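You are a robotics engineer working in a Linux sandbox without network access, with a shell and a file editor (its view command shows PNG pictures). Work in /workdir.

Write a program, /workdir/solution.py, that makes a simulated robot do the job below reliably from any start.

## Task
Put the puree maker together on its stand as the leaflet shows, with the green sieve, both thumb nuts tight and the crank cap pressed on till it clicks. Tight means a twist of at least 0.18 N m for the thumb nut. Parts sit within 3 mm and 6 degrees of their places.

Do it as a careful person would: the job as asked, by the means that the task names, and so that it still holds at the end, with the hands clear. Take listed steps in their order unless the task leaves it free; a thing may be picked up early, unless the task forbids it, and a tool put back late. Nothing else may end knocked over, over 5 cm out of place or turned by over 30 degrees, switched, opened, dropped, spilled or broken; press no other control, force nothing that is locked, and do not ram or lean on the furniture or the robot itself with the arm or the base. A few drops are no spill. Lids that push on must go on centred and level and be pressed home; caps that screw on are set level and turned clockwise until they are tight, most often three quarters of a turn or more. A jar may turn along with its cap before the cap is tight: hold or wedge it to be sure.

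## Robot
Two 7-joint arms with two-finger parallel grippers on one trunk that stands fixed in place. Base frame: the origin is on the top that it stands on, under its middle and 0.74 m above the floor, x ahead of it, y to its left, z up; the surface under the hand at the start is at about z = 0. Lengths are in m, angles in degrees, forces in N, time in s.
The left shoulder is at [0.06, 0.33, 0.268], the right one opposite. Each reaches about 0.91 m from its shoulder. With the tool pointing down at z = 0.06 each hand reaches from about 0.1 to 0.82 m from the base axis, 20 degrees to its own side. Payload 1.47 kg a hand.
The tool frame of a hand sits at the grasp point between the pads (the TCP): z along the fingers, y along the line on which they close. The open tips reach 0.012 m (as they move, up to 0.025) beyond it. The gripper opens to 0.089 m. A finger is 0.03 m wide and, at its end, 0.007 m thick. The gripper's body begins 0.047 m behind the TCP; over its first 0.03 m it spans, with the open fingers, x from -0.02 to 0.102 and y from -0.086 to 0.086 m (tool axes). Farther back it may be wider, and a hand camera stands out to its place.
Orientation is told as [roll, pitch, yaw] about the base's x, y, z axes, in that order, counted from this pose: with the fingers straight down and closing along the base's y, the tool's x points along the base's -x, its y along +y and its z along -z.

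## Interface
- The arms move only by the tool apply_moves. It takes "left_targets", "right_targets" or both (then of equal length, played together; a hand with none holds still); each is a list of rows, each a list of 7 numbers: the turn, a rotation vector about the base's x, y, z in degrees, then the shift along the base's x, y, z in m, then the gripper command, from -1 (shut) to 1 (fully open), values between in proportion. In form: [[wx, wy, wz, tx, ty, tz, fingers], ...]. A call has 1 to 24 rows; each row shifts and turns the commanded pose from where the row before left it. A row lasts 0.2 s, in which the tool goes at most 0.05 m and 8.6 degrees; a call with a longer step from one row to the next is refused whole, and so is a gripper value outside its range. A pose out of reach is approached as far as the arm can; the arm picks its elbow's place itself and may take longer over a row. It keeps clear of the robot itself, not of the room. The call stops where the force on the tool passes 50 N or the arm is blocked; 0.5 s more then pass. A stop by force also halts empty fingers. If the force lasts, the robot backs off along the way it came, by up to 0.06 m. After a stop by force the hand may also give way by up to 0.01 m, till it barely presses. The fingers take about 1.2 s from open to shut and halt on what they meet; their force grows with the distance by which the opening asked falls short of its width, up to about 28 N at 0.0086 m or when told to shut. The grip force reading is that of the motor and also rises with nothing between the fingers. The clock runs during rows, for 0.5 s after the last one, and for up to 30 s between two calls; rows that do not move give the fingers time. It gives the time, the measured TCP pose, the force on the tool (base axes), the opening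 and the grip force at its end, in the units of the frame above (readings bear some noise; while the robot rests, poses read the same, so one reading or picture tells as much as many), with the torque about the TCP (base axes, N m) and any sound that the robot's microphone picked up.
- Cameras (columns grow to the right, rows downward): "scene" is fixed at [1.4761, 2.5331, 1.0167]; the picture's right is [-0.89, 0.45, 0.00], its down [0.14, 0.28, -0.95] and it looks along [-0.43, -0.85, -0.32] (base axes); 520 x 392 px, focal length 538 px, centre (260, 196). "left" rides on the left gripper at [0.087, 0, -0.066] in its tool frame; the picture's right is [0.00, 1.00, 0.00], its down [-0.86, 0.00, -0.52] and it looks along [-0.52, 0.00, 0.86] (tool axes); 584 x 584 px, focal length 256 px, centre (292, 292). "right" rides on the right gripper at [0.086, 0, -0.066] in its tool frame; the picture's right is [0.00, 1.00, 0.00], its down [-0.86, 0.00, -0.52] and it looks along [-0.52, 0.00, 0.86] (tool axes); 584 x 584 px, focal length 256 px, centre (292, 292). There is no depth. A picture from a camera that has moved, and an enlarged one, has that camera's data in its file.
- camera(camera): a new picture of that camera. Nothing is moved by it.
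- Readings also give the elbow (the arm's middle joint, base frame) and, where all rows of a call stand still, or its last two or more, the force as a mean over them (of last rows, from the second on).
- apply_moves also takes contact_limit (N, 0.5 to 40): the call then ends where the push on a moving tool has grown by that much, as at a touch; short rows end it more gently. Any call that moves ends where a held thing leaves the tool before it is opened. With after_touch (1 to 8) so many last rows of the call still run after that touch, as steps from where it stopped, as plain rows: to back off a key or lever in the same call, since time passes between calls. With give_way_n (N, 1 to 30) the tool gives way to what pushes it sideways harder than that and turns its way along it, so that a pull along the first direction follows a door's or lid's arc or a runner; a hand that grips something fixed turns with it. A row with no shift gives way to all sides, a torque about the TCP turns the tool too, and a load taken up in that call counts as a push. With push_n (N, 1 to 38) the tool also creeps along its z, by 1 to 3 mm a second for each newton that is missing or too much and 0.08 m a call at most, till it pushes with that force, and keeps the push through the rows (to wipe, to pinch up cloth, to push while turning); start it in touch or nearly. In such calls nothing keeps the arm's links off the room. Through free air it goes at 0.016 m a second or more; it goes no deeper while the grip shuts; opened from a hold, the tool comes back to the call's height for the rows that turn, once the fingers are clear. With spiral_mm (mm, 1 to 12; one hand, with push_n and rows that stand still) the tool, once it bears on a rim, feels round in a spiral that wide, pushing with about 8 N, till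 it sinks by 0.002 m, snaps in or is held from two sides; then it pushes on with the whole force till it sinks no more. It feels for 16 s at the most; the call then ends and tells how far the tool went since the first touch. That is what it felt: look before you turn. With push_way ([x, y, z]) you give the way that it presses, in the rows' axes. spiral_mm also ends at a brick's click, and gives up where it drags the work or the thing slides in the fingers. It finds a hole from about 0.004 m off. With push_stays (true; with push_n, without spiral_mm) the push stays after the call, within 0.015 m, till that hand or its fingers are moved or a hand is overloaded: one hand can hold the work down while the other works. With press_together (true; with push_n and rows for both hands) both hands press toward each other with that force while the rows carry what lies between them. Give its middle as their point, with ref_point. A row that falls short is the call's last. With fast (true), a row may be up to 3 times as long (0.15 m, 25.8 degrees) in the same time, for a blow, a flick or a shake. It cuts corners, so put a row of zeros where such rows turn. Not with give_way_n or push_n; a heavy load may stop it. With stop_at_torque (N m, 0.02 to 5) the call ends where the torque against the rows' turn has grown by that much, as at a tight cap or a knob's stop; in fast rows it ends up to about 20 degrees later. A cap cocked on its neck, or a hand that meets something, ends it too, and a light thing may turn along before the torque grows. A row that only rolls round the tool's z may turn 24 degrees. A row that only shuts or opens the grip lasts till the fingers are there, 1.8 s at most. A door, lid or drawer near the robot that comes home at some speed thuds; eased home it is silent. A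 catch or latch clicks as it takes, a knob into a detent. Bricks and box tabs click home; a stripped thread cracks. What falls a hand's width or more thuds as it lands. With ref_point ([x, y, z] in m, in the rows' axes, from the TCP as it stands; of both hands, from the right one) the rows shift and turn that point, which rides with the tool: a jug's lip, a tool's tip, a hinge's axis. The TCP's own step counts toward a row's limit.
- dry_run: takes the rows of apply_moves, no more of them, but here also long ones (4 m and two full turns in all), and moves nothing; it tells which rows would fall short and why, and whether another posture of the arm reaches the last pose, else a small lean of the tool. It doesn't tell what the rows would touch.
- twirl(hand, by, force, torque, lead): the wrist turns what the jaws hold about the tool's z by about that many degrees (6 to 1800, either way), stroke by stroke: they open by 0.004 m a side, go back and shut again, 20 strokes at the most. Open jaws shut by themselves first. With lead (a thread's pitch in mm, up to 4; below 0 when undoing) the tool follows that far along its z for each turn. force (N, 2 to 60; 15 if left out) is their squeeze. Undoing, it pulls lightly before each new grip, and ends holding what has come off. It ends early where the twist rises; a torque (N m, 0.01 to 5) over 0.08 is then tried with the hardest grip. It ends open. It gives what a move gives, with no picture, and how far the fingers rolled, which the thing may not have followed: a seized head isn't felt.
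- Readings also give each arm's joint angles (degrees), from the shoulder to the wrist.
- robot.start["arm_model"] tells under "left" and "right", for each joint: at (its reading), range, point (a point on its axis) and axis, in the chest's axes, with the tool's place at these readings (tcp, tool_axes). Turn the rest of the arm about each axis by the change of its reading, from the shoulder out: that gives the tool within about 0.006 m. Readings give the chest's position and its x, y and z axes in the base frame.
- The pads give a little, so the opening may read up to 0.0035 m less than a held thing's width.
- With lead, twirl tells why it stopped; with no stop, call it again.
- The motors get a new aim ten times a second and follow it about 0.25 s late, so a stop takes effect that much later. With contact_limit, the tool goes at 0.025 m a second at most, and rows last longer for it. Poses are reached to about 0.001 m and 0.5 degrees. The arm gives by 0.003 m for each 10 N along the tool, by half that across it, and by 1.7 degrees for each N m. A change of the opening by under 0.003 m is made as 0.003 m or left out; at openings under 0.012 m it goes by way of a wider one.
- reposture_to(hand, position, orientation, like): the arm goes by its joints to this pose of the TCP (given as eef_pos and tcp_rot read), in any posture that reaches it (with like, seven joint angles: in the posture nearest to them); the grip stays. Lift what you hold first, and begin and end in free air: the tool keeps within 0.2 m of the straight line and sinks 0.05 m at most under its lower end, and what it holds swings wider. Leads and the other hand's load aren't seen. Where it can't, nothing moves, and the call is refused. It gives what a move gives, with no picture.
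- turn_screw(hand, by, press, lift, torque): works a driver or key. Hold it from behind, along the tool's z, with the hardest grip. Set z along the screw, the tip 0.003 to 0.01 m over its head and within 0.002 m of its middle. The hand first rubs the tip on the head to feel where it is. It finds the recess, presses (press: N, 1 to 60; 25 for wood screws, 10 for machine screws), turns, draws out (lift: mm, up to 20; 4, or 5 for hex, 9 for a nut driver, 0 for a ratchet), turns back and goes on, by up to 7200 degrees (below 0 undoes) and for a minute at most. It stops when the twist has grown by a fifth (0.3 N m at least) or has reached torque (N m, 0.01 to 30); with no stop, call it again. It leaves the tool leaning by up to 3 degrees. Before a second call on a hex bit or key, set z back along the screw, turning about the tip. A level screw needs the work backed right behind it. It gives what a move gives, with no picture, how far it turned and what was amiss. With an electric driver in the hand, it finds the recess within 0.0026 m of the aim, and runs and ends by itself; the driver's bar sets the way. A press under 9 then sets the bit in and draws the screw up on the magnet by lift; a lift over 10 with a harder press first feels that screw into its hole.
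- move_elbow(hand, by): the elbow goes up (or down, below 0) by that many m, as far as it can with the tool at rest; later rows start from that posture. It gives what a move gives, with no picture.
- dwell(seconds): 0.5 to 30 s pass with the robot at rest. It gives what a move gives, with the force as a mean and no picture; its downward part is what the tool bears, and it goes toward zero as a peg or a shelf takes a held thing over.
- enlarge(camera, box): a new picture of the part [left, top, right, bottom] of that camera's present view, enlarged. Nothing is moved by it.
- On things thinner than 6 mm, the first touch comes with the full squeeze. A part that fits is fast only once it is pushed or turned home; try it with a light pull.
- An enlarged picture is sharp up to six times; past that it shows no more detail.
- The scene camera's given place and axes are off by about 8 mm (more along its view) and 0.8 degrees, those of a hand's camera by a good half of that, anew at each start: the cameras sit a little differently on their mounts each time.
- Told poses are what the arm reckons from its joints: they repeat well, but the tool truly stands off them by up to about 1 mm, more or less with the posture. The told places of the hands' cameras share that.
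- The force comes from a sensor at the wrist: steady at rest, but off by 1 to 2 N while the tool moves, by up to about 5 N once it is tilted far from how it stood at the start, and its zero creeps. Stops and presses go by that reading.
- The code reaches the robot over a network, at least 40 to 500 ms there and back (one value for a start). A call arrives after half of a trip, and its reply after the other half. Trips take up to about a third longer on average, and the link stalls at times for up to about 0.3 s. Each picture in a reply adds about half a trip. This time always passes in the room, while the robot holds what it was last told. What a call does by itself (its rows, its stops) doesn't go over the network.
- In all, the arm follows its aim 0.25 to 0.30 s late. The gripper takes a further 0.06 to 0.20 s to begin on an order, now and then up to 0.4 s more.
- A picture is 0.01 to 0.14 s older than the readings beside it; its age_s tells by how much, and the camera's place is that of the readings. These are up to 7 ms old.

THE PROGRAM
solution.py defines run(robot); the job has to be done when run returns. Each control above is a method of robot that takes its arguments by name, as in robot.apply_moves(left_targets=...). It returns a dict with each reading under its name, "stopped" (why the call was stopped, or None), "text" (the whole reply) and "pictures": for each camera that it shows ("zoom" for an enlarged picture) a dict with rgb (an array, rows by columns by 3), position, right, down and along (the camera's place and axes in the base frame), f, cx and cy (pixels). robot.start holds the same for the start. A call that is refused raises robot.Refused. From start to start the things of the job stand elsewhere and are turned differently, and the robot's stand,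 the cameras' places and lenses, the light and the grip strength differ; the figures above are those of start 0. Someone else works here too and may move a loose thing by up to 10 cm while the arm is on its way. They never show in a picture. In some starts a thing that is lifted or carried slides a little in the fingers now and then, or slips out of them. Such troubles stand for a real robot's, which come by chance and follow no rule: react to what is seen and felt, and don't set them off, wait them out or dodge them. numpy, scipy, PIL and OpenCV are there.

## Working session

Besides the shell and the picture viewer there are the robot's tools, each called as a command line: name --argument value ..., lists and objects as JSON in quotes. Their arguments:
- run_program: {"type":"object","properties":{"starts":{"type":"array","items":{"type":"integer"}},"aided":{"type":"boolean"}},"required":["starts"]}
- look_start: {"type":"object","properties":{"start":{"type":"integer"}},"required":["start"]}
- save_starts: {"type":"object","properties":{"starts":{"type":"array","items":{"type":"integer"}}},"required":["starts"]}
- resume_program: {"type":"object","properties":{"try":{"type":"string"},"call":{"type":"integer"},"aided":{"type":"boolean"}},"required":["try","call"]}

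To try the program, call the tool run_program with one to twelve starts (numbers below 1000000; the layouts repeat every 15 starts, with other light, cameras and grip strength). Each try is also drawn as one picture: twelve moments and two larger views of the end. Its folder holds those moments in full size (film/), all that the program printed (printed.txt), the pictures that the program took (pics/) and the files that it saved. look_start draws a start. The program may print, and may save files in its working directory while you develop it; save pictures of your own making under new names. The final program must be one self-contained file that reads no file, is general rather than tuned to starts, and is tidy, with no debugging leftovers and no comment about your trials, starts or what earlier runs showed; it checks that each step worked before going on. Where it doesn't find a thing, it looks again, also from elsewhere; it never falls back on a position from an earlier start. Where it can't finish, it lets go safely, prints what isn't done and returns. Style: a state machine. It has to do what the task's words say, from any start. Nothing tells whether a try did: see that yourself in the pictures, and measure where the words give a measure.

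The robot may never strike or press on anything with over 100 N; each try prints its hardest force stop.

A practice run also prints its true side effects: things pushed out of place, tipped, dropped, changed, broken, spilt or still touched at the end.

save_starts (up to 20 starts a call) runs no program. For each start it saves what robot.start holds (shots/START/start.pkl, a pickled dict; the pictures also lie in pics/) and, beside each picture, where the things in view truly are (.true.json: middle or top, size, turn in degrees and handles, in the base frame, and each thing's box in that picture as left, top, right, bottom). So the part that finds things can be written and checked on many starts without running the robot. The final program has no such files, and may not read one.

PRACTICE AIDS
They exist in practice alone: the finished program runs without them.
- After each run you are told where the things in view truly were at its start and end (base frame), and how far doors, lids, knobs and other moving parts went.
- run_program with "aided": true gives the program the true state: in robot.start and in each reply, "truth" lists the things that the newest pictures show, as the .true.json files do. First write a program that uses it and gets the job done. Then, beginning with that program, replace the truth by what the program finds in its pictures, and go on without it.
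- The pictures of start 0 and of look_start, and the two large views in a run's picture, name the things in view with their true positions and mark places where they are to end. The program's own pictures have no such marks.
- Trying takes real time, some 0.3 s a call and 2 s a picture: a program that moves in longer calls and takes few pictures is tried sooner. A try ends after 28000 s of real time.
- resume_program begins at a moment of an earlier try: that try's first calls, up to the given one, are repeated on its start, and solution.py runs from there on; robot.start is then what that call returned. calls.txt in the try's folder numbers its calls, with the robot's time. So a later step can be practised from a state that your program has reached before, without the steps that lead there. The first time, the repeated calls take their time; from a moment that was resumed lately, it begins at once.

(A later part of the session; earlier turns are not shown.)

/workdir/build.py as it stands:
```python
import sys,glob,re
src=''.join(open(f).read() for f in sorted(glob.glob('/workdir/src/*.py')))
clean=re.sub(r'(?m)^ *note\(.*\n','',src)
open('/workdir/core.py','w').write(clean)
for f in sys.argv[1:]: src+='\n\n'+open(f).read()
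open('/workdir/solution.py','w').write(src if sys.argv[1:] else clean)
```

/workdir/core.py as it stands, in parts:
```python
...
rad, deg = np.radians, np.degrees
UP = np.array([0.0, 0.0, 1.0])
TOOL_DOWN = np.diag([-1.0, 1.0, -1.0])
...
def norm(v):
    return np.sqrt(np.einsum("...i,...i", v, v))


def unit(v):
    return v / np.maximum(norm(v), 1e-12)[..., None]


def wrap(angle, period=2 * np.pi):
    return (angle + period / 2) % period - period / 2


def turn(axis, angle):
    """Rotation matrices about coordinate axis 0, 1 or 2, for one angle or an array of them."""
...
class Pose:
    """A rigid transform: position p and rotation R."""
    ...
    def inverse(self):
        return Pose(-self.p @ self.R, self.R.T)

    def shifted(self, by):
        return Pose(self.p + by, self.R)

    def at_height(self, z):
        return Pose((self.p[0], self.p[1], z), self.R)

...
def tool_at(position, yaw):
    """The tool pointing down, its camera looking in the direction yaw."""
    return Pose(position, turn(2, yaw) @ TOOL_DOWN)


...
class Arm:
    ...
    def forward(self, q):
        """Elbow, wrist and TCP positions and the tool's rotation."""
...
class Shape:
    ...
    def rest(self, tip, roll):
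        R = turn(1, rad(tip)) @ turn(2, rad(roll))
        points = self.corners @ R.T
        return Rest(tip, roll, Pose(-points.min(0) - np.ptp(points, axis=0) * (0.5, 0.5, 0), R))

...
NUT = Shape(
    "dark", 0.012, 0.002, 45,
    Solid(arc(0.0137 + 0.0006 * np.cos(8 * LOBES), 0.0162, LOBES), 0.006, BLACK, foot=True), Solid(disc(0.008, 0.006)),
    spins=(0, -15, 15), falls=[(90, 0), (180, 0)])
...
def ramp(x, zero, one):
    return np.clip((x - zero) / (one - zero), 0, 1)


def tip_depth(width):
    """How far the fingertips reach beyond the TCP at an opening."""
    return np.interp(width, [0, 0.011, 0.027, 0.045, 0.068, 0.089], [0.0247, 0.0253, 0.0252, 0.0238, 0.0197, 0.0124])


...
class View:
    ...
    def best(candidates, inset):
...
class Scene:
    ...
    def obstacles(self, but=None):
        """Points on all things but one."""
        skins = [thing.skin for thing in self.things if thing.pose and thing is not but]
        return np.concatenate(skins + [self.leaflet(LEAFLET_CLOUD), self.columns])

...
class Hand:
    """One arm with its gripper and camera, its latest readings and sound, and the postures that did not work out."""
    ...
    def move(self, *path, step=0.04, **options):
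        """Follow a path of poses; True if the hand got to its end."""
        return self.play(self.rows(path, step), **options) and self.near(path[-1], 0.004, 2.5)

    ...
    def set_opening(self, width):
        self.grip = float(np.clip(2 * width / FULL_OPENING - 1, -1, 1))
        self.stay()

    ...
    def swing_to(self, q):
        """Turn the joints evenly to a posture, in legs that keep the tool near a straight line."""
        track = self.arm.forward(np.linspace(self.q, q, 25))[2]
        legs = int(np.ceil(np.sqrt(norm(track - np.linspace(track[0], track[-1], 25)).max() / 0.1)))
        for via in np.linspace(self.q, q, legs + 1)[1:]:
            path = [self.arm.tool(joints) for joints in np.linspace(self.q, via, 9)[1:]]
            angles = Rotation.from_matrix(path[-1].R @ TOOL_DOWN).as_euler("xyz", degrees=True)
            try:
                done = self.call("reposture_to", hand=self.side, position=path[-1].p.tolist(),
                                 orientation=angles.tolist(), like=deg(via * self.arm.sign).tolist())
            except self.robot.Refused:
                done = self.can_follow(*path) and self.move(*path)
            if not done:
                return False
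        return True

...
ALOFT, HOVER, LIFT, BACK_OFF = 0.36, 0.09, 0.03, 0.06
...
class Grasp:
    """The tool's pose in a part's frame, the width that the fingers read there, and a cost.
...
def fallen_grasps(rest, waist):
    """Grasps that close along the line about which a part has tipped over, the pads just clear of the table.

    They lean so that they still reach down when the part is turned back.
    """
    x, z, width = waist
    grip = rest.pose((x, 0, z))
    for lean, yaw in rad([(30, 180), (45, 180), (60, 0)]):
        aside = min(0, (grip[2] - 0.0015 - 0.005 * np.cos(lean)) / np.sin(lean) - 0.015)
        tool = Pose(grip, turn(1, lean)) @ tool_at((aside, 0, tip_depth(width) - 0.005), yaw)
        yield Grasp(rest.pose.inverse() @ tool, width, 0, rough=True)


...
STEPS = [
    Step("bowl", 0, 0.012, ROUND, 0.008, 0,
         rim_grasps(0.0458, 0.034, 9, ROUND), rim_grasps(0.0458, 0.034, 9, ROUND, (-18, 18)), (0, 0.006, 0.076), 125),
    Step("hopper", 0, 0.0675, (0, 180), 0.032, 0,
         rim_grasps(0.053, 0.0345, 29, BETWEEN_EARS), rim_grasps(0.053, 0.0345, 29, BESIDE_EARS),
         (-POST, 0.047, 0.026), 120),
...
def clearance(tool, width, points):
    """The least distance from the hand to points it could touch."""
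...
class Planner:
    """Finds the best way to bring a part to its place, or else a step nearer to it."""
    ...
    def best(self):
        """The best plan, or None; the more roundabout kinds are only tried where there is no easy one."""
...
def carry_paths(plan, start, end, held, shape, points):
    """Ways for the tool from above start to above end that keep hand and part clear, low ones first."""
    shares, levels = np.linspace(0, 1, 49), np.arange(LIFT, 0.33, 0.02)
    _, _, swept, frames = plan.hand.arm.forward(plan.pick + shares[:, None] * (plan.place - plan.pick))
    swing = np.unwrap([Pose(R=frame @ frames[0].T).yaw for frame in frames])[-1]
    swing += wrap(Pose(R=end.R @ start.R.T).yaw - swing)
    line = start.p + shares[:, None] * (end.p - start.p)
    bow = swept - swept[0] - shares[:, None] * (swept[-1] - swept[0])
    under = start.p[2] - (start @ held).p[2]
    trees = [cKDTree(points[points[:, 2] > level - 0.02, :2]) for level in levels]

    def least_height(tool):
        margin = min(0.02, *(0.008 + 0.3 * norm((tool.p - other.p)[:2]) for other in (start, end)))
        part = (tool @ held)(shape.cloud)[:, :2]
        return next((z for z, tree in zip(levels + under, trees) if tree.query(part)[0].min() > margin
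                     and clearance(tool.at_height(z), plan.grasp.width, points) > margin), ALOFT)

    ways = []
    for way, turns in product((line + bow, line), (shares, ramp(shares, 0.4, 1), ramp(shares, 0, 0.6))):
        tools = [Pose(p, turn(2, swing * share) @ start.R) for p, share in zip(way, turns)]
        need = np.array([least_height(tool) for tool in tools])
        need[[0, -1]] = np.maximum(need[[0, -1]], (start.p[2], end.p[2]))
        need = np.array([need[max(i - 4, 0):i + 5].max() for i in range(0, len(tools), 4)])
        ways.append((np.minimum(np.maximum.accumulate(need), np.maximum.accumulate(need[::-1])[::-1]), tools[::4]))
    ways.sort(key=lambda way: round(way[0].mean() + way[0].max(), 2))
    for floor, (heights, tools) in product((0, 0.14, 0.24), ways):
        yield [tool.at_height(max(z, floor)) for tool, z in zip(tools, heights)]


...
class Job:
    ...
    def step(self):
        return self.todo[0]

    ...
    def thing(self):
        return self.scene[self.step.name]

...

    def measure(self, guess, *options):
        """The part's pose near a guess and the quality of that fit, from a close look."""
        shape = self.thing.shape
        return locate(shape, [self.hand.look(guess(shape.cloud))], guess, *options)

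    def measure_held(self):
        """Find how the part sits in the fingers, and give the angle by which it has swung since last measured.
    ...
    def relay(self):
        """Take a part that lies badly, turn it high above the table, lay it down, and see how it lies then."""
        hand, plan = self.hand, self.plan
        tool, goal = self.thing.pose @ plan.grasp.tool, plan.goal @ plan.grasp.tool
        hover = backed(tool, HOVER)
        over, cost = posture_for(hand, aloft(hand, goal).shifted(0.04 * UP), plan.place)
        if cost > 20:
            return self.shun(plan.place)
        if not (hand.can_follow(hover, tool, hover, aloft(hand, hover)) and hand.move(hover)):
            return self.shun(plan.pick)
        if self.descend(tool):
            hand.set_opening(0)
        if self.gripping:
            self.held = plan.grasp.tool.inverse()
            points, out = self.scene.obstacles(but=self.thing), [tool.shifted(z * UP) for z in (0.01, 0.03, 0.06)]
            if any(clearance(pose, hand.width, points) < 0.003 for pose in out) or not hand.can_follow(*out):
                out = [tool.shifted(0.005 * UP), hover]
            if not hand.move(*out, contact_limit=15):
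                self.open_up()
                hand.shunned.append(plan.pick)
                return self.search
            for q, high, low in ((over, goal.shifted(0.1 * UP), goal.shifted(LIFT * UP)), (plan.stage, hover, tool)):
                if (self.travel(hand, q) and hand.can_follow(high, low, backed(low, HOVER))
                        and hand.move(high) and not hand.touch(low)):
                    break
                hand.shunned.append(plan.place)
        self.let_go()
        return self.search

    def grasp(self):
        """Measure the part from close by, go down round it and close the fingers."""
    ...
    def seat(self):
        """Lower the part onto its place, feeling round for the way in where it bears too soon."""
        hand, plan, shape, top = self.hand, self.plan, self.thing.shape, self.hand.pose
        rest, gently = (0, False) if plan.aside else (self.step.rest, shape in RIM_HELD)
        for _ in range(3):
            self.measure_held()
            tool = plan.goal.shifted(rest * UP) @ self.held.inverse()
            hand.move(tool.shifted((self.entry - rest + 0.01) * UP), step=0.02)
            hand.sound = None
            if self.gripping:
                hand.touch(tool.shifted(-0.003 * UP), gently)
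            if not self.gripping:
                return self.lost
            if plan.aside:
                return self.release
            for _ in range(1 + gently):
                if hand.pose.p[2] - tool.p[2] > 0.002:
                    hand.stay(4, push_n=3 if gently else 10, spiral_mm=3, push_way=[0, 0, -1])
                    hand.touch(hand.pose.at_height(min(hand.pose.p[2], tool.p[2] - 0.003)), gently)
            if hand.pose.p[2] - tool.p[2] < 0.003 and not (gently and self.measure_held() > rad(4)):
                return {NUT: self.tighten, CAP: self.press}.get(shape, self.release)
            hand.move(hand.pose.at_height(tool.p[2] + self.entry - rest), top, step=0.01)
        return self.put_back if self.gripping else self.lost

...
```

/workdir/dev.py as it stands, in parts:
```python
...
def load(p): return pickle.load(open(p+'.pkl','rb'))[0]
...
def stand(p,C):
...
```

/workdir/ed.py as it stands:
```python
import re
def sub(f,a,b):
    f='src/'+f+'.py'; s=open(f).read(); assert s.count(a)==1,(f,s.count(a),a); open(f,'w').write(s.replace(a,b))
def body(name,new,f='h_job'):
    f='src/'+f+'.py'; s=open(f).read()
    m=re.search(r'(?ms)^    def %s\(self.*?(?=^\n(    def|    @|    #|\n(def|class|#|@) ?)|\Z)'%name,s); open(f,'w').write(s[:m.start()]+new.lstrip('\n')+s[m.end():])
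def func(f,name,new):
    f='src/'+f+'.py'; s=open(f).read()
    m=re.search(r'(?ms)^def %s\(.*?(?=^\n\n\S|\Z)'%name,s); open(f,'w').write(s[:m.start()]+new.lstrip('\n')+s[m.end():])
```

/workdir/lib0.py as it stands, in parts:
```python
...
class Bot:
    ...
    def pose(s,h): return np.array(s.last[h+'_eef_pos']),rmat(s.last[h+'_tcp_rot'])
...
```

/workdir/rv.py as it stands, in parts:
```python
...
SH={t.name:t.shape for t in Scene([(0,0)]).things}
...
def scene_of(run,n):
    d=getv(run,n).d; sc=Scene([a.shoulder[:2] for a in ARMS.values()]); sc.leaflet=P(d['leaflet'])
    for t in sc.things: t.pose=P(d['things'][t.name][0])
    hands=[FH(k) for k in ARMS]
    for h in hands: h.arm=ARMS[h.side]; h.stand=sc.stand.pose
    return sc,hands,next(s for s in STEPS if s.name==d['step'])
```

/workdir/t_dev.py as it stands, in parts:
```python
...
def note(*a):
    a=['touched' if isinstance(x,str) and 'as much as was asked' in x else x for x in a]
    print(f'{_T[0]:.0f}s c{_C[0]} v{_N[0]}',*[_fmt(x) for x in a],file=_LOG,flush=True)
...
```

```bash
cd /workdir && cat src/e_scene.py; sed -n 1,60p src/d_view.py
```

```text
# ---------------------------------------------------------------- the table

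def sheet(across, up):
    """Points in the plane of the leaflet, whose frame lies mid its lower edge with x to the back."""
    across, up = (grid.ravel() for grid in np.meshgrid(across, up))
    return np.c_[0.155 * up, 0.21 * across, 0.265 * up]


LEAFLET_HULL = np.r_[sheet([-1, 1], [0, 1]), slab(0, 0.2, 0.21, 0.0)]
LEAFLET_CLOUD = np.r_[sheet(np.linspace(-1, 1, 22), np.linspace(0, 1, 18)), Solid(slab(0, 0.2, 0.21, 0.01)).border()[0]]


def find_leaflet(views, stand):
    """The pose of the leaflet, which faces the stand, and how well it fits."""
    maps = [(view.colours["light"] - view.colours["wood"]) * view.open_table() for view in views]

    def best(candidates, inset):
        span = np.linspace(0.05, 0.95, 6)
        inner = np.r_[sheet([inset - 1, 1 - inset], span), sheet(2 * span - 1, [inset, 1 - inset])]
        outer = np.r_[sheet([-inset - 1, 1 + inset], span), sheet(2 * span - 1, [-inset, 1 + inset])]
        points = np.r_[inner, outer * (1, 1, 0) + np.maximum(outer[:, 2:], 0) * UP]
        points = points @ np.swapaxes(turn(2, candidates[:, 2]), 1, 2) + candidates[:, None] * (1, 1, 0)
        seen = sum(view.sample(paper, view.project(points)) for view, paper in zip(views, maps))
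        scores = (seen[:, :len(inner)] - seen[:, len(inner):]).mean(1)
        return candidates[scores.argmax()], scores.max()

    way, distance, skew = (grid.ravel() for grid in np.meshgrid(
        rad(np.arange(0, 360, 6)), np.arange(0.12, 0.5, 0.03), rad(np.arange(-48, 49, 8))))
    found, score = best(np.c_[stand.p[:2] + distance[:, None] * np.c_[np.cos(way), np.sin(way)], way + skew], 0.15)
    around = np.stack(np.meshgrid(*[np.arange(-3, 4)] * 3), -1).reshape(-1, 3)
    for step in (0.008, 0.003):
        found, _ = best(found + around * (step, step, 3 * step), 10 * step)
    return Pose.level(*found[:2], 0, found[2]), score


@dataclass(eq=False)
class Thing:
    """A thing, where it is, and how it lies there; its rest is None while that is in doubt."""
    name: str
    shape: Shape
    rest: Rest
    pose: Pose = None
    mounted: bool = False
    false_spots: list = field(default_factory=list)

    @property
    def hulls(self):
        return [self.pose(solid.corners) for solid in self.shape.solids]

    @property
    def cloud(self):
        return self.pose(self.shape.corners if self.pose.tilt > 0.5 else self.shape.cloud)

    @property
    def skin(self):
        return self.pose(self.shape.skin)

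    @property
    def askew(self):
        return self.rest not in (None, *self.shape.rests)

    @property
    def middle(self):
        return self.pose(self.rest.pose.inverse().p) if self.rest else self.cloud.mean(0)


class Scene:
    """What is known of the things on the table."""

    def __init__(self, feet):
        self.leaflet, self.feet = None, feet
        self.columns = np.concatenate([disc(radius, z, *foot, sides=40) for z in np.arange(0.02, 0.2, 0.03)
                                       for foot, radius in [((0, 0), 0.038)] + [(foot, 0.072) for foot in feet]])
        self.things = [Thing(name, shape, shape.rests[0]) for name, shape in (
            ("stand", STAND), ("crock", CROCK), ("hopper", HOPPER), ("bowl", BOWL), ("green sieve", SIEVE),
            ("red sieve", COARSE_SIEVE), ("bridge bar", BAR), ("paddle", PADDLE), ("crank", CRANK),
            ("first thumb nut", NUT), ("second thumb nut", NUT), ("crank cap", CAP))]
        self.stand = self.things[0]
        self.stand.mounted = True

    def __getitem__(self, name):
        return next(thing for thing in self.things if thing.name == name)

    def floor(self, points):
        """The height of what is under points: the stand's plate or the table."""
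        beyond = np.maximum(0, abs(self.stand.pose.inverse()(points)[..., :2]) - (0.09, 0.04))
        return PLATE_TOP * (norm(beyond) < 0.0255)

    def match(self, shape, rests, views, masks, middle, half, cell=None):
        """The best score, pose and rest of a shape lying within a square about a point.

        Only in a small square is it known from where the views see it, so that its sides count.
        """
        cell, middle, loose = cell or shape.cell, middle * (1, 1, 0), shape is not STAND
        steps = np.arange(-half - shape.radius - 0.03, half + shape.radius + 0.03, cell)
        grid = np.stack(np.broadcast_arrays(middle[0] + steps, middle[1] + steps[:, None], 0), -1)
        grid[..., 2] = self.floor(grid) if loose else 0
        maps = [view.colours[shape.colour] - view.colours["wood"] - loose * view.colours["mint"] for view in views]
        plans = np.array([view.sample(shown * mask, view.project(grid + shape.level * UP))
                          for view, shown, mask in zip(views, maps, masks)])
        rows, columns = np.nonzero(plans.max(0) > 0.5)
        best = 0.0, Pose(), rests[0]
        if not len(rows):
            return best
        pad = int(shape.radius / cell) + 6
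        part = np.s_[max(rows.min() - pad, 0):rows.max() + pad, max(columns.min() - pad, 0):columns.max() + pad]
        allowed = (abs(grid[part] - middle)[..., :2] <= half).all(2)
        eyes = [view.camera.p - middle if half <= NEARBY else 10 * UP for view in views]
        for rest in rests:
            for yaw in shape.yaws(rest, cell):
                pose = Pose.level(0, 0, 0, yaw) @ rest.pose
                scores = allowed * np.mean([
                    cv2.filter2D(plan[part], -1, shape.template(pose, eye, cell), borderType=cv2.BORDER_CONSTANT)
                    for plan, eye in zip(plans, eyes)], 0)
                if scores.max() > best[0]:
                    best = scores.max(), pose.shifted(grid[part].reshape(-1, 3)[scores.argmax()]), rest
        return best

    def search(self, thing, views, masks, middle=None, half=0.6, least=0.6):
        """Where a thing shows best in the views, or None; by default anywhere below the cameras."""
        shape, found = thing.shape, []
        rests = [thing.rest] if thing.rest else shape.rests
        for view, mask in zip(views, masks):
            mask = mask.copy()
            for spot in thing.false_spots:
                view.cover(mask, spot)
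            around = view.camera.p if middle is None else middle
            score, pose, rest = self.match(shape, rests, [view], [mask], around, half)
            if score > 0.45 and half > NEARBY:
                score, pose, rest = self.match(shape, rests, [view], [mask], pose(rest.pose.inverse().p), NEARBY)
            found.append((score, pose, rest, view))
        score, pose, rest, view = max(found, key=lambda item: item[0])
        if score < least:
            return None
        refined, quality = (pose, 0) if rest.tip else locate(shape, [view], pose)
        return refined if quality > 0.5 else pose

    def search_askew(self, thing, views, middle, half):
        """The pose of a thing about a point, whatever it leans or lies on, or None."""
        if thing.shape in (NUT, CAP):  # Their edges do not tell their tilt.
            return None
        masks = [view.open_table() for view in views]
        for (view, mask), hull in product(zip(views, masks), [self.leaflet(LEAFLET_HULL), *thing.false_spots]):
            view.cover(mask, hull)
        table = np.stack(np.meshgrid(*[np.arange(-half, half, 0.01)] * 2, 0), -1).reshape(-1, 3) + middle * (1, 1, 0)
        points = np.unique(np.r_[table, self.obstacles(but=thing)].round(2), axis=0)
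        return locate_askew(thing.shape, views, masks, points[abs(points - middle)[:, :2].max(1) < half])

    def settled(self, shape, pose):
        """The pose and rest of a shape found in some pose, put right if it lies in one of its usual ways."""
        for rest in shape.rests:
            ground = min((pose @ twin @ rest.pose.inverse() for twin in shape.twins), key=lambda ground: ground.tilt)
            floor = self.floor(ground.p)
            if ground.tilt < rad(12 if rest.tip else 6) and abs(ground.p[2] - floor) < 0.005:
                return Pose.level(*ground.p[:2], floor, ground.yaw) @ rest.pose, rest
        return pose, shape.rest(deg(pose.tilt), deg(np.arctan2(pose.R[2, 1], -pose.R[2, 0])))

    def identify(self, thing, views):
        """Tell from close views how a thing lies; False if it is not there."""
        shape = thing.shape
        if found := self.search_askew(thing, views, thing.middle, 0.05):
            pose, rest = self.settled(shape, found)
        else:
            masks = [view.open_table() for view in views]
            score, pose, rest = self.match(shape, shape.rests, views, masks, thing.middle, 0.025, shape.cell / 2)
            note("  match", score)
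            if score < 0.55:
                return False
        refined, quality = (pose, 0) if rest.tip else locate(shape, views, pose)
        thing.pose, thing.rest = refined if quality > 0.4 else pose, rest
        note("  EXAMINE", len(views), "askew" * thing.askew, rest.tip, rest.roll, pose.p, deg(pose.yaw))
        return True

    def find_stand(self, views):
        """Find the stand and the leaflet, whose side of it is its back; False unless both show."""
        pose = self.search(self.stand, views, [view.open_table() for view in views])
        if pose is None:
            return False
        self.leaflet, score = find_leaflet(views, pose)
        note("leaflet", score)
        self.stand.pose = pose @ Pose.level(0, 0, 0, np.pi * (pose.inverse()(self.leaflet.p)[1] < 0))
        return score > 2

    def update(self, views):
        """Find the things on the table: where they were, else close by, else anywhere; large ones first.

        Gives those that have turned up or moved.
        """
        masks, moved = [view.open_table() for view in views], []

        def cover(hulls):
            for (view, mask), hull in product(zip(views, masks), hulls):
                view.cover(mask, hull)

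        def shows(thing):
            return max(view.sample(mask, view.project(thing.cloud[None])).mean() for view, mask in zip(views, masks))

        cover([self.leaflet(LEAFLET_HULL)])
        fixed = [thing for thing in self.things if thing.mounted or thing.pose and thing.askew]
        cover([hull for thing in fixed for hull in thing.hulls if hull[:, 2].max() > PLATE_TOP])
        pending = [thing for thing in self.things if thing not in fixed]
        for half in (0.015, 0.13, None):
            for thing in [thing for thing in pending if (thing.pose is None) == (half is None)]:
                before, shape = thing.pose, thing.shape
                if before is None:
                    found = self.search(thing, views, masks)
                else:
                    found = self.search(thing, views, masks, thing.middle, half, 0.6 if shows(thing) > 0.9 else 0.8)
                if found is None:
                    continue
                if before and found.tilt < 0.5:
                    spin = wrap(found.yaw - before.yaw, shape.repeat) if shape.repeat else 0
                    found = Pose.level(*found.p, before.yaw + spin)
                if before is None or cKDTree(before(shape.cloud)).query(found(shape.cloud))[0].max() > 0.012:
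                    moved.append(thing)
                thing.pose = found
                pending.remove(thing)
                cover(thing.hulls)
        return moved

    def obstacles(self, but=None):
        """Points on all things but one."""
        skins = [thing.skin for thing in self.things if thing.pose and thing is not but]
        return np.concatenate(skins + [self.leaflet(LEAFLET_CLOUD), self.columns])

    def free_spots(self, thing, count):
        """Poses at the best few places on the table with room all round for a thing and the hand."""
        known = np.array([*self.feet, self.leaflet.p[:2], *(other.pose.p[:2] for other in self.things if other.pose)])
        spots = np.stack(np.meshgrid(np.arange(0, 0.7, 0.02), np.arange(-0.7, 0.7, 0.02)), -1).reshape(-1, 2)
        spots = spots[Delaunay(known).find_simplex(spots) >= 0]
        points = np.r_[self.obstacles(but=thing), self.stand.pose.at_height(0.07)(HOPPER.cloud)]
        room = np.min([cKDTree(points[points[:, 2] > z, :2]).query(spots)[0] - max(thing.shape.radius + 0.025, need)
                       for z, need in ((-1, 0.05), (0.06, 0.09))], 0)
        reach = np.min([abs(norm(spots - foot) - 0.38) for foot in self.feet], 0)
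        merit = 4 * np.minimum(room, 0.03) - reach - 0.3 * norm(spots - self.stand.pose.p[:2])
        chosen = []
        for spot in spots[np.argsort(-merit)][room[np.argsort(-merit)] > -0.015]:
            if len(chosen) < count and all(norm(spot - other) > 0.05 for other in chosen):
                chosen.append(spot)
        return [Pose.level(*spot, 0, yaw) for spot in chosen for yaw in rad(np.arange(0, 360, 45))]


# ---------------------------------------------------------------- seeing

WOOD = np.array([147.0, 110.0, 74.5], np.float32)
CUBE = np.array([(x, y, z) for x in (0, 1) for y in (0, 1) for z in (0, 1)])
BALL = np.concatenate([arc(np.cos(a), np.sin(a), rad(np.arange(0, 360, 30))) for a in rad([-60, -30, 0, 30, 60])])
NEARBY = 0.035
PLANAR, ASKEW = (0.01, 0.01, 1e-6, 1e-6, 1e-6, 0.3), (0.004, 0.004, 0.004, 0.1, 0.1, 0.1)
MAST = np.array([(0, 0, z, 0.045) for z in np.arange(0, 0.6, 0.04)])


def ramp(x, zero, one):
    return np.clip((x - zero) / (one - zero), 0, 1)


def tip_depth(width):
    """How far the fingertips reach beyond the TCP at an opening."""
    return np.interp(width, [0, 0.011, 0.027, 0.045, 0.068, 0.089], [0.0247, 0.0253, 0.0252, 0.0238, 0.0197, 0.0124])


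@lru_cache(maxsize=64)
def gripper_boxes(width):
    """The fingers and the body as boxes (lowest and highest corner) in the tool frame."""
    w, tip = width / 2, tip_depth(width)
    finger = np.array([[(-0.015, w, -0.05), (0.015, w + 0.007, tip)],
                       [(-0.015, w, -0.05), (0.015, w + 0.013, tip - 0.009)],
                       [(-0.017, w, -0.05), (0.017, w + 0.03, tip - 0.038)],
                       [(-0.02, w, -0.06), (0.02, w + 0.046, tip - 0.052)]])
    body = [[(-0.03, -0.052, -0.085), (0.03, 0.052, -0.047)]]
    return np.concatenate([finger, np.sort(finger * (1, -1, 1), 1), body])


def told_pose(picture):
    axes = np.c_[picture["right"], picture["down"], picture["along"]]
    return Pose(picture["position"], Rotation.from_matrix(axes).as_matrix())


class View:
    """One picture of a hand camera, with the spheres (x, y, z, radius) that the arms filled then."""

    def __init__(self, picture, hand, limbs):
        self.told = told_pose(picture)
        self.f, self.centre = picture["f"], np.array([picture["cx"], picture["cy"]]) - 0.5
        self.raw = cv2.GaussianBlur(np.asarray(picture["rgb"], np.float32), (0, 0), 0.8)
        self.hand, self.tool, self.width, self.limbs = hand, hand.pose, hand.width, limbs

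    @property
    def camera(self):
        return self.told @ self.hand.mount

    def pixels(self, local):
        return self.centre + self.f * local[..., :2] / np.maximum(local[..., 2:], 0.004)

    def project(self, points):
        return self.pixels(self.camera.inverse()(points))

    def sample(self, image, pixels):
        pixels = pixels.astype(np.float32)
        return cv2.remap(image, pixels[..., 0], pixels[..., 1], cv2.INTER_LINEAR)
```

```bash
cd /workdir && cat o37.py; cat rv.py; cat o44.py | head -50
```

```text
# plans for the first view of each step in recorded runs: timing and choice
from rv import *
import time
from multiprocessing import Pool
def one(a):
    run,n=a; sc,hands,step=scene_of(run,n)
    for s in STEPS[:STEPS.index(step)]: sc[s.name].mounted=True
    if sc[step.name].pose is None or sc[step.name].pose.tilt>.3: return None
    t=time.process_time(); p=Planner(step,sc,hands).best(); t=time.process_time()-t
    return (run,n,step.name,round(t,2),p and (p.hand.side,round(p.cost,1),p.aside,np.round(deg(p.pick)).astype(int).tolist()))
C=[]
for f in sorted(glob.glob('runs/024_start11[2-7]/v/*.pkl')):
    d=pickle.load(open(f,'rb'))
    if d['fn'][0]=='approach': C.append((f.split('/')[1].replace('_start','_'),int(f[-7:-4])))
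R=[r for r in Pool(2).map(one,C) if r]; pickle.dump(R,open(f'tmp/plans_{sys.argv[1]}.pkl','wb')); print(len(R),sum(r[3] for r in R))
if len(sys.argv)>2:
    for a,b in zip(pickle.load(open(f'tmp/plans_{sys.argv[2]}.pkl','rb')),R):
        if a[4]!=b[4] and (not a[4] or not b[4] or abs(a[4][1]-b[4][1])>.3 or a[4][2]!=b[4][2]): print(a,'\n    ',b[3:])
from off import *
import sys
SH={t.name:t.shape for t in Scene([(0,0)]).things}
def P(x): return None if x is None else Pose(*x)
def rundir(r): return 'runs/'+r.replace('_','_start') if '_' in r else sorted(glob.glob(f'runs/{r}*'))[-1]
def getv(run,n):
    d=pickle.load(open(f'{rundir(run)}/v/{n:03d}.pkl','rb')); h=FH(d['side']); h.mount=P(d['mount']); h.gain=d['gain']; h.pose=P(d['tool']); h.width=d['width']; h.stand=P(d['stand'])
    pic=dict(d['pic']); pic['rgb']=cv2.imread(f'{rundir(run)}/v/{n:03d}.png')[...,::-1].copy(); v=View(pic,h,d['limbs']); v.rgb=pic['rgb']; v.d=d; return v
def label(im,t): im=np.ascontiguousarray(im); cv2.putText(im,t,(4,18),0,.6,(255,0,255),2); return im
def sheet_(ims,cols=4,size=470,out='tmp/a.png'):
    ims=[cv2.resize(i,(size,size),interpolation=cv2.INTER_AREA) for i in ims]; save(out,vcat([hcat(ims[i:i+cols]) for i in range(0,len(ims),cols)]))
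if __name__=='__main__':
    ims=[]
    for n in map(int,sys.argv[2:]):
        v=getv(sys.argv[1],abs(n)); im=v.rgb; d=v.d
        if n>0 and d['step']:
            pose=v.tool@P(d['held']) if d['held'] is not None and d['fn'][0] in('measure_held',) and v.width<.03 else P(d['things'][d['step']][0])
            if d['fn'][1]=='release': pose=P(d['goal'])
            if pose: im=draw(v,SH[d['step']],pose)
        ims.append(label(im,f"{abs(n)} {d['fn'][0][:7]} {d['fn'][1]}"))
    sheet_(ims,min(4,len(ims)),470 if len(ims)>3 else 584)
def scene_of(run,n):
    d=getv(run,n).d; sc=Scene([a.shoulder[:2] for a in ARMS.values()]); sc.leaflet=P(d['leaflet'])
    for t in sc.things: t.pose=P(d['things'][t.name][0])
    hands=[FH(k) for k in ARMS]
    for h in hands: h.arm=ARMS[h.side]; h.stand=sc.stand.pose
    return sc,hands,next(s for s in STEPS if s.name==d['step'])
from rv import *
import core
NM={'bowl':'puree bowl','hopper':'puree hopper','green sieve':'fine sieve','paddle':'puree paddle','bridge bar':'bridge bar','crank':'puree crank','crank cap':'crank cap'}
def case(run,ns):
    sc,hands,step=scene_of(run,ns[0]); k=[s.name for s in STEPS].index(step.name)
    for s in STEPS[:k]: sc[s.name].mounted=True
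    views=[getv(run,n) for n in ns]; th=sc[step.name]; T=[t for v in views for t in v.d['truth'] or [] if t['name']==NM.get(step.name,'thumb nut')]
    th.rest=None
    return sc,hands,step,th,views,T
mid=lambda th:th.pose((th.shape.corners.min(0)+th.shape.corners.max(0))/2)
if __name__=='__main__':
  out={}
  for run,ns in (('026_131',(26,27,28)),('026_138',(36,37,38)),('026_139',(32,33,34)),('026_136',(61,62,63)),('026_132',(58,59,60)),('026_137',(63,64,65)),('026_135',(69,70,71)),('026_134',(55,56,57)),('026_130',(41,42,43)),('016_14',(48,49,50)),('015_2',(119,120,121)))[int(sys.argv[1])::2]:
    sc,hands,step,th,views,T=case(run,ns); t0=time.time()
    if th.pose is None: th.pose=sc.search_askew(th,views,views[0].tool.p,.15); ok=th.pose is not None
    else: ok=sc.identify(th,views)
    print(run,th.name,T[0]['centre'],T[0]['tilt'],'->',ok and (mid(th),round(deg(th.pose.tilt)),th.rest and (th.askew,round(th.rest.tip),round(th.rest.roll))),f'{time.time()-t0:.0f}s',flush=True)
    if ok: out[run]=ns,th.pose.p,th.pose.R
  pickle.dump(out,open(f'tmp/ask{sys.argv[1]}.pkl','wb'))
```

```bash
cd /workdir && python3 - <<'E'
from ed import *
sub('a_base','''    @property
    def tilt(self):
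        return np.arccos(np.clip(self.R[2, 2], -1, 1))
''','''    @property
    def tilt(self):
        return np.arccos(np.clip(self.R[2, 2], -1, 1))

    @property
    def orientation(self):
        """Roll, pitch and yaw in degrees, as the robot tells them for its tool."""
        m = self.R @ TOOL_DOWN
        yaw = np.arctan2(m[1, 0], m[0, 0])
        m = turn(2, -yaw) @ m
        return deg([np.arctan2(-m[1, 2], m[1, 1]), np.arctan2(-m[2, 0], m[0, 0]), yaw])
''')
sub('f_hand','''            angles = Rotation.from_matrix(path[-1].R @ TOOL_DOWN).as_euler("xyz", degrees=True)
''','')
sub('f_hand','orientation=angles.tolist(), like=deg(via * self.arm.sign).tolist())','orientation=path[-1].orientation.tolist(), like=deg(via * self.arm.sign).tolist())')
sub('g_plan','''        tool = Pose(grip, turn(1, lean)) @ tool_at((aside, 0, tip_depth(width) - 0.005), yaw)
        yield Grasp(rest.pose.inverse() @ tool, width, 0, rough=True)
''','''        if aside > -0.017:
            tool = Pose(grip, turn(1, lean)) @ tool_at((aside, 0, tip_depth(width) - 0.005), yaw)
            yield Grasp(rest.pose.inverse() @ tool, width, 0, rough=True)
''')
E
python3 build.py; export OMP_NUM_THREADS=1; cat > o59.py <<'E'
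from rv import *
for s in STEPS:
    sh=SH[s.name]
    for r in sh.rests[1:]+[sh.rest(r.tip-s.back,r.roll) for r in sh.rests[1:] if r.tip-s.back>70]:
        print(s.name,r.tip,r.roll,round(r.pose((s.waist[0],0,s.waist[1]))[2],4),len(list(fallen_grasps(r,s.waist))))
rng=np.random.default_rng(0); w=0
for i in range(2000):
    a=rng.uniform(-180,180,3); a[1]=rng.choice([90,-90,a[1]/2]); R=Rotation.from_euler('xyz',a,degrees=True).as_matrix()
    o=Pose(R=R@TOOL_DOWN).orientation; w=max(w,abs(Rotation.from_euler('xyz',o,degrees=True).as_matrix()-R).max())
print(w)
E
python3 o59.py
cat > o60.py <<'E'
# nut carries: share of the way above the hopper
from rv import *
from multiprocessing import Pool
def one(a):
    run,n=a; sc,hands,step=scene_of(run,n)
    for s in STEPS[:STEPS.index(step)]: sc[s.name].mounted=True
    th=sc[step.name]
    if th.pose is None or th.pose.tilt>.3: return None
    p=Planner(step,sc,hands).best()
    if p is None or p.aside: return None
    held=p.grasp.tool.inverse(); start=(th.pose@p.grasp.tool).shifted(LIFT*UP); end=(p.goal@p.grasp.tool).shifted((step.entry+.012)*UP)
    t=time.process_time(); path=next(carry_paths(p,start,end,held,th.shape,sc.obstacles(but=th))); t=time.process_time()-t
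    P_=np.array([(q@held).p for q in [start,*path,end]]); D=np.concatenate([np.linspace(a,b,max(2,int(norm(a-b)/.002)),False) for a,b in zip(P_,P_[1:])])
    L=sc.stand.pose.inverse()(D); over=(norm(L[:,:2])<.066)
    return run,step.name,round(len(D)*.002,2),round(over.sum()*.002,2),round(D[:,2].mean(),3),round(t,1),np.round(L[0,:2],2).tolist()
C=[]; seen=set()
for f in sorted(glob.glob('runs/02[014]_start*/v/*.pkl')):
    d=pickle.load(open(f,'rb')); run=f.split('/')[1].replace('_start','_'); k=(int(run[4:])%15,d['step'])
    if d['fn'][0]=='approach' and any(w in d['step'] for w in sys.argv[1:]) and k not in seen: seen.add(k); C.append((run,int(f[-7:-4])))
R=[r for r in Pool(2).map(one,C) if r]
for r in R: print(*r)
print(np.mean([r[2:6] for r in R],0))
E
python3 o60.py nut
```

```text
bowl 180 0 0.046 3
hopper 180 0 0.003 1
green sieve 157 0 0.0191 3
paddle 111 20 0.0137 3
bridge bar 175 0 0.0165 3
first thumb nut 90 0 0.0143 3
first thumb nut 180 0 0.0072 3
first thumb nut 90 0 0.0143 3
second thumb nut 90 0 0.0143 3
second thumb nut 180 0 0.0072 3
second thumb nut 90 0 0.0143 3
crank 90 90 0.012 3
crank 90 -90 0.012 3
crank 154 180 0.011 3
crank cap 90 0 0.0115 3
crank cap 180 0 0.01 3
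crank cap 90 0 0.0115 3
7.771561172376096e-16
020_31 first thumb nut 0.3 0.05 0.122 0.5 [0.03, 0.18]
020_31 second thumb nut 0.38 0.0 0.096 0.4 [0.35, 0.12]
020_32 first thumb nut 0.31 0.0 0.119 0.4 [0.07, 0.14]
020_32 second thumb nut 0.4 0.0 0.082 0.5 [0.27, 0.24]
020_34 second thumb nut 0.3 0.0 0.099 0.6 [0.18, 0.16]
020_35 first thumb nut 0.21 0.0 0.113 0.4 [-0.08, 0.09]
020_35 second thumb nut 0.31 0.15 0.116 0.6 [-0.09, -0.08]
020_36 second thumb nut 0.25 0.0 0.105 0.6 [0.23, 0.03]
020_37 first thumb nut 0.24 0.15 0.109 0.4 [0.02, -0.1]
020_37 second thumb nut 0.21 0.0 0.112 0.5 [0.16, -0.06]
020_38 first thumb nut 0.42 0.11 0.131 0.5 [0.21, -0.03]
020_38 second thumb nut 0.27 0.0 0.103 0.5 [0.05, 0.18]
020_40 first thumb nut 0.26 0.0 0.107 0.4 [0.04, 0.09]
020_40 second thumb nut 0.36 0.0 0.117 0.5 [0.34, 0.03]
020_43 first thumb nut 0.5 0.0 0.091 0.4 [0.24, 0.23]
020_43 second thumb nut 0.28 0.0 0.098 0.6 [0.19, -0.15]
020_44 first thumb nut 0.22 0.0 0.106 0.4 [-0.05, -0.11]
020_48 second thumb nut 0.2 0.0 0.114 0.5 [0.14, 0.05]
020_48 first thumb nut 0.29 0.08 0.129 0.5 [0.04, 0.14]
021_41 second thumb nut 0.4 0.0 0.079 0.4 [0.33, 0.17]
021_45 second thumb nut 0.19 0.0 0.116 0.5 [0.12, -0.06]
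021_45 first thumb nut 0.32 0.07 0.129 0.3 [0.1, 0.09]
021_54 second thumb nut 0.21 0.0 0.112 0.3 [0.16, -0.06]
021_57 second thumb nut 0.21 0.0 0.113 0.3 [0.1, -0.08]
[0.2933 0.0254 0.1091 0.4583]
```

```bash
cd /workdir && python3 - <<'E'
from ed import *
sub('g_plan','''    """Ways for the tool from above start to above end that keep hand and part clear, low ones first."""
''','''    """Ways for the tool from above start to above end that keep hand and part clear, low ones first.

    A thumb nut has no business above the open hopper, so it goes round that if it can.
    """
''')
sub('g_plan','''    under = start.p[2] - (start @ held).p[2]
''','''    across = np.sin(np.pi * shares)[:, None] * unit(np.cross(UP, end.p - start.p))
    detours = [line + side * across for side in (-0.06, 0.06, -0.12, 0.12) if shape is NUT]
    under = start.p[2] - (start @ held).p[2]
''')
sub('g_plan','''    ways = []
    for way, turns in product((line + bow, line), (shares,''','''    def drawback(way):
        heights, tools = way
        over_hopper = [norm(((tool @ held).p - plan.hand.stand.p)[:2]) < 0.074 for tool in tools]
        return round(heights.mean() + heights.max() + (shape is NUT) * np.mean(over_hopper), 2)

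    ways = []
    for way, turns in product((line + bow, line, *detours), (shares,''')
sub('g_plan','''    ways.sort(key=lambda way: round(way[0].mean() + way[0].max(), 2))
    for floor, (heights, tools) in product((0, 0.14, 0.24), ways):''','''    for floor, (heights, tools) in product((0, 0.14, 0.24), sorted(ways, key=drawback)):''')
E
python3 build.py; export OMP_NUM_THREADS=1; python3 o60.py nut
```

```text
020_31 first thumb nut 0.44 0.0 0.08 1.4 [0.03, 0.18]
020_31 second thumb nut 0.46 0.0 0.076 1.0 [0.35, 0.12]
020_32 first thumb nut 0.43 0.0 0.089 0.8 [0.07, 0.14]
020_32 second thumb nut 0.47 0.0 0.074 0.9 [0.27, 0.24]
020_34 second thumb nut 0.42 0.0 0.081 1.4 [0.18, 0.16]
020_35 first thumb nut 0.27 0.0 0.11 1.3 [-0.08, 0.09]
020_35 second thumb nut 0.34 0.0 0.093 1.7 [-0.09, -0.08]
020_36 second thumb nut 0.39 0.0 0.086 1.4 [0.23, 0.03]
020_37 first thumb nut 0.31 0.0 0.13 1.3 [0.02, -0.1]
020_37 second thumb nut 0.36 0.0 0.093 1.0 [0.16, -0.06]
020_38 first thumb nut 0.46 0.06 0.116 1.3 [0.21, -0.03]
020_38 second thumb nut 0.42 0.0 0.082 1.0 [0.05, 0.18]
020_40 first thumb nut 0.39 0.0 0.083 0.9 [0.04, 0.09]
020_40 second thumb nut 0.44 0.0 0.082 1.1 [0.34, 0.03]
020_43 first thumb nut 0.5 0.0 0.091 0.8 [0.24, 0.23]
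020_43 second thumb nut 0.42 0.0 0.081 1.4 [0.19, -0.15]
020_44 first thumb nut 0.27 0.0 0.102 1.0 [-0.05, -0.11]
020_48 second thumb nut 0.26 0.0 0.112 1.0 [0.14, 0.05]
020_48 first thumb nut 0.42 0.0 0.101 1.1 [0.04, 0.14]
021_41 second thumb nut 0.4 0.0 0.079 0.9 [0.33, 0.17]
021_45 second thumb nut 0.37 0.0 0.112 1.3 [0.12, -0.06]
021_45 first thumb nut 0.4 0.0 0.088 0.8 [0.1, 0.09]
021_54 second thumb nut 0.37 0.0 0.088 1.2 [0.16, -0.06]
021_57 second thumb nut 0.34 0.0 0.104 0.8 [0.1, -0.08]
[0.3896 0.0025 0.093  1.1167]
```

```bash
cd /workdir && python3 - <<'E'
from ed import *
func('g_plan','carry_paths','''
def carry_paths(plan, start, end, held, shape, points):
    """Ways for the tool from above start to above end that keep hand and part clear, low ones first.

    A thumb nut has no business above the open hopper, so it goes round that if it can.
    """
    shares, levels = np.linspace(0, 1, 49), np.arange(LIFT, 0.33, 0.02)
    _, _, swept, frames = plan.hand.arm.forward(plan.pick + shares[:, None] * (plan.place - plan.pick))
    swing = np.unwrap([Pose(R=frame @ frames[0].T).yaw for frame in frames])[-1]
    swing += wrap(Pose(R=end.R @ start.R.T).yaw - swing)
    line = start.p + shares[:, None] * (end.p - start.p)
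    bow = swept - swept[0] - shares[:, None] * (swept[-1] - swept[0])
    tracks = [(line + bow, 0), (line, 0)]
    if shape is NUT:
        across = np.sin(np.pi * shares)[:, None] * unit(np.cross(UP, end.p - start.p))
        tracks += [(line + side * across, abs(side) / 2) for side in (-0.04, 0.04, -0.08, 0.08, -0.12, 0.12)]
        tracks = [(track, cost + np.mean(norm((track - plan.hand.stand.p)[:, :2]) < 0.074)) for track, cost in tracks]
    under = start.p[2] - (start @ held).p[2]
    trees = [cKDTree(points[points[:, 2] > level - 0.02, :2]) for level in levels]

    def least_height(tool):
        margin = min(0.02, *(0.008 + 0.3 * norm((tool.p - other.p)[:2]) for other in (start, end)))
        part = (tool @ held)(shape.cloud)[:, :2]
        return next((z for z, tree in zip(levels + under, trees) if tree.query(part)[0].min() > margin
                     and clearance(tool.at_height(z), plan.grasp.width, points) > margin), ALOFT)

    ways = []
    for (track, cost), turns in product(tracks, (shares, ramp(shares, 0.4, 1), ramp(shares, 0, 0.6))):
        tools = [Pose(p, turn(2, swing * share) @ start.R) for p, share in zip(track, turns)]
        need = np.array([least_height(tool) for tool in tools])
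        need[[0, -1]] = np.maximum(need[[0, -1]], (start.p[2], end.p[2]))
        need = np.array([need[max(i - 4, 0):i + 5].max() for i in range(0, len(tools), 4)])
        heights = np.minimum(np.maximum.accumulate(need), np.maximum.accumulate(need[::-1])[::-1])
        ways.append((round(cost + heights.mean() + heights.max(), 2), heights, tools[::4]))
    for floor, (_, heights, tools) in product((0, 0.14, 0.24), sorted(ways, key=lambda way: way[0])):
        yield [tool.at_height(max(z, floor)) for tool, z in zip(tools, heights)]
''')
E
python3 build.py; export OMP_NUM_THREADS=1; python3 o60.py nut
```

```text
020_31 first thumb nut 0.31 0.0 0.105 1.8 [0.03, 0.18]
020_31 second thumb nut 0.38 0.0 0.096 1.6 [0.35, 0.12]
020_32 first thumb nut 0.31 0.0 0.119 1.5 [0.07, 0.14]
020_32 second thumb nut 0.4 0.0 0.082 1.6 [0.27, 0.24]
020_34 second thumb nut 0.3 0.0 0.099 1.8 [0.18, 0.16]
020_35 first thumb nut 0.21 0.0 0.113 1.5 [-0.08, 0.09]
020_35 second thumb nut 0.36 0.0 0.092 2.1 [-0.09, -0.08]
020_36 second thumb nut 0.25 0.0 0.105 1.9 [0.23, 0.03]
020_37 first thumb nut 0.29 0.0 0.127 2.4 [0.02, -0.1]
020_37 second thumb nut 0.21 0.0 0.112 1.7 [0.16, -0.06]
020_38 first thumb nut 0.46 0.06 0.116 2.3 [0.21, -0.03]
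020_38 second thumb nut 0.27 0.0 0.103 1.9 [0.05, 0.18]
020_40 first thumb nut 0.33 0.0 0.087 1.9 [0.04, 0.09]
020_40 second thumb nut 0.36 0.0 0.083 2.2 [0.34, 0.03]
020_43 first thumb nut 0.5 0.0 0.091 1.5 [0.24, 0.23]
020_43 second thumb nut 0.28 0.0 0.098 2.7 [0.19, -0.15]
020_44 first thumb nut 0.22 0.0 0.106 1.6 [-0.05, -0.11]
020_48 second thumb nut 0.2 0.0 0.114 2.0 [0.14, 0.05]
020_48 first thumb nut 0.29 0.0 0.117 1.9 [0.04, 0.14]
021_41 second thumb nut 0.4 0.0 0.079 1.5 [0.33, 0.17]
021_45 second thumb nut 0.19 0.0 0.116 1.9 [0.12, -0.06]
021_45 first thumb nut 0.34 0.0 0.104 1.4 [0.1, 0.09]
021_54 second thumb nut 0.21 0.0 0.112 1.9 [0.16, -0.06]
021_57 second thumb nut 0.21 0.0 0.113 1.7 [0.1, -0.08]
[0.3033 0.0025 0.1037 1.8458]
```

```bash
cd /workdir && python3 - <<'E'
from ed import *
sub('h_job','''    def measure(self, guess, *options):''','''    def caught(self):
        """Whether the held part is a nut that withstands a light pull, its thread having caught."""
        hand = self.hand
        if self.thing.shape is not NUT:
            return False
        hand.move(hand.pose.shifted(0.004 * UP))
        pull = -hand.force[2]
        hand.move(hand.pose.shifted(-0.004 * UP))
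        note("  pull", pull)
        return pull > 4

    def measure(self, guess, *options):''')
sub('h_job','''        self.held = plan.grasp.tool.inverse()
        hand.move(hand.pose.shifted((self.entry + 0.012) * UP), step=0.01)
''','''        self.held = plan.grasp.tool.inverse()
        if self.caught():
            return self.tighten
        hand.move(hand.pose.shifted((self.entry + 0.012) * UP), step=0.01)
''')
sub('h_job','''            if hand.pose.p[2] - tool.p[2] < 0.003 and not (gently and self.measure_held() > rad(4)):
''','''            down = hand.pose.p[2] - tool.p[2] < 0.003 or self.caught()
            if down and not (gently and self.measure_held() > rad(4)):
''')
E
cat t_miss.py; cat > t_nut.py <<'E'
# let the first nut go just above its stud, once
_done=set(); _touch=Hand.touch
def _touch2(h,goal,gently=False):
    j=_JOB[0]
    import sys
    if sys._getframe(1).f_code.co_name=='seat' and 'nut' in j.step.name and j.step.name not in _done and not j.plan.aside:
        _done.add(j.step.name); h.move(h.pose.shifted(-(0.012 if 'first' in j.step.name else 0.004)*UP)); h.set_opening(.047); note('DROPPED'); return False
    return _touch(h,goal,gently)
Hand.touch=_touch2
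E
python3 build.py t_dev.py t_nut.py; awk 'length>120' core.py | head
```

```text
_seat=Job.seat; _missed=set(); _rng2=np.random.default_rng(int(_os.getpid()))
def _seat2(j):
    h=j.hand
    if j.plan.aside or j.step.name in _missed: return _seat(j)
    _missed.add(j.step.name); j.measure_held(); a=_rng2.uniform(0,7)
    off={'bowl':.006,'green sieve':.005}.get(j.step.name,.0025)
    tool=(j.plan.goal@j.held.inverse()).shifted(off*np.array([np.cos(a),np.sin(a),0]))
    h.move(tool.shifted((j.entry+.01)*UP),step=.02); h.touch(tool.shifted(j.step.rest*UP),3)
    note('MISS',j.step.name,(h.pose.p-tool.p)*1e3)
    if j.thing.shape in(NUT,CAP): h.set_opening(j.plan.grasp.opening); return j.lost
    return j.release
Job.seat=_seat2
_rel=Job.release
def _rel2(j):
    h=j.hand
    if j.thing.shape is NUT and not j.plan.aside:
        h.set_opening(0); h.call('dwell',seconds=.5); t0=h.reply[h.side+'_ft_torque'][2]; out=[]; y0=h.pose.yaw
        way=-1 if j.step.name.startswith('first') else 1
        for i in range(14):
            h.play([[0,0,way*(1 if i<8 else 2),0,0,0,-1]]+[[0,0,0,0,0,0,-1]]*2); tq=h.reply[h.side+'_ft_torque'][2]-t0
            out.append(f'{deg(wrap(h.pose.yaw-y0)):.1f}:{tq:.2f}')
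            if abs(tq)>.4: break
        note('TWIST',way,' '.join(out))
        if way>0: h.call('twirl',hand=h.side,by=360,force=15,torque=NUT_TORQUE,lead=THREAD_PITCH_MM)
    return _rel(j)
Job.release=_rel2
```

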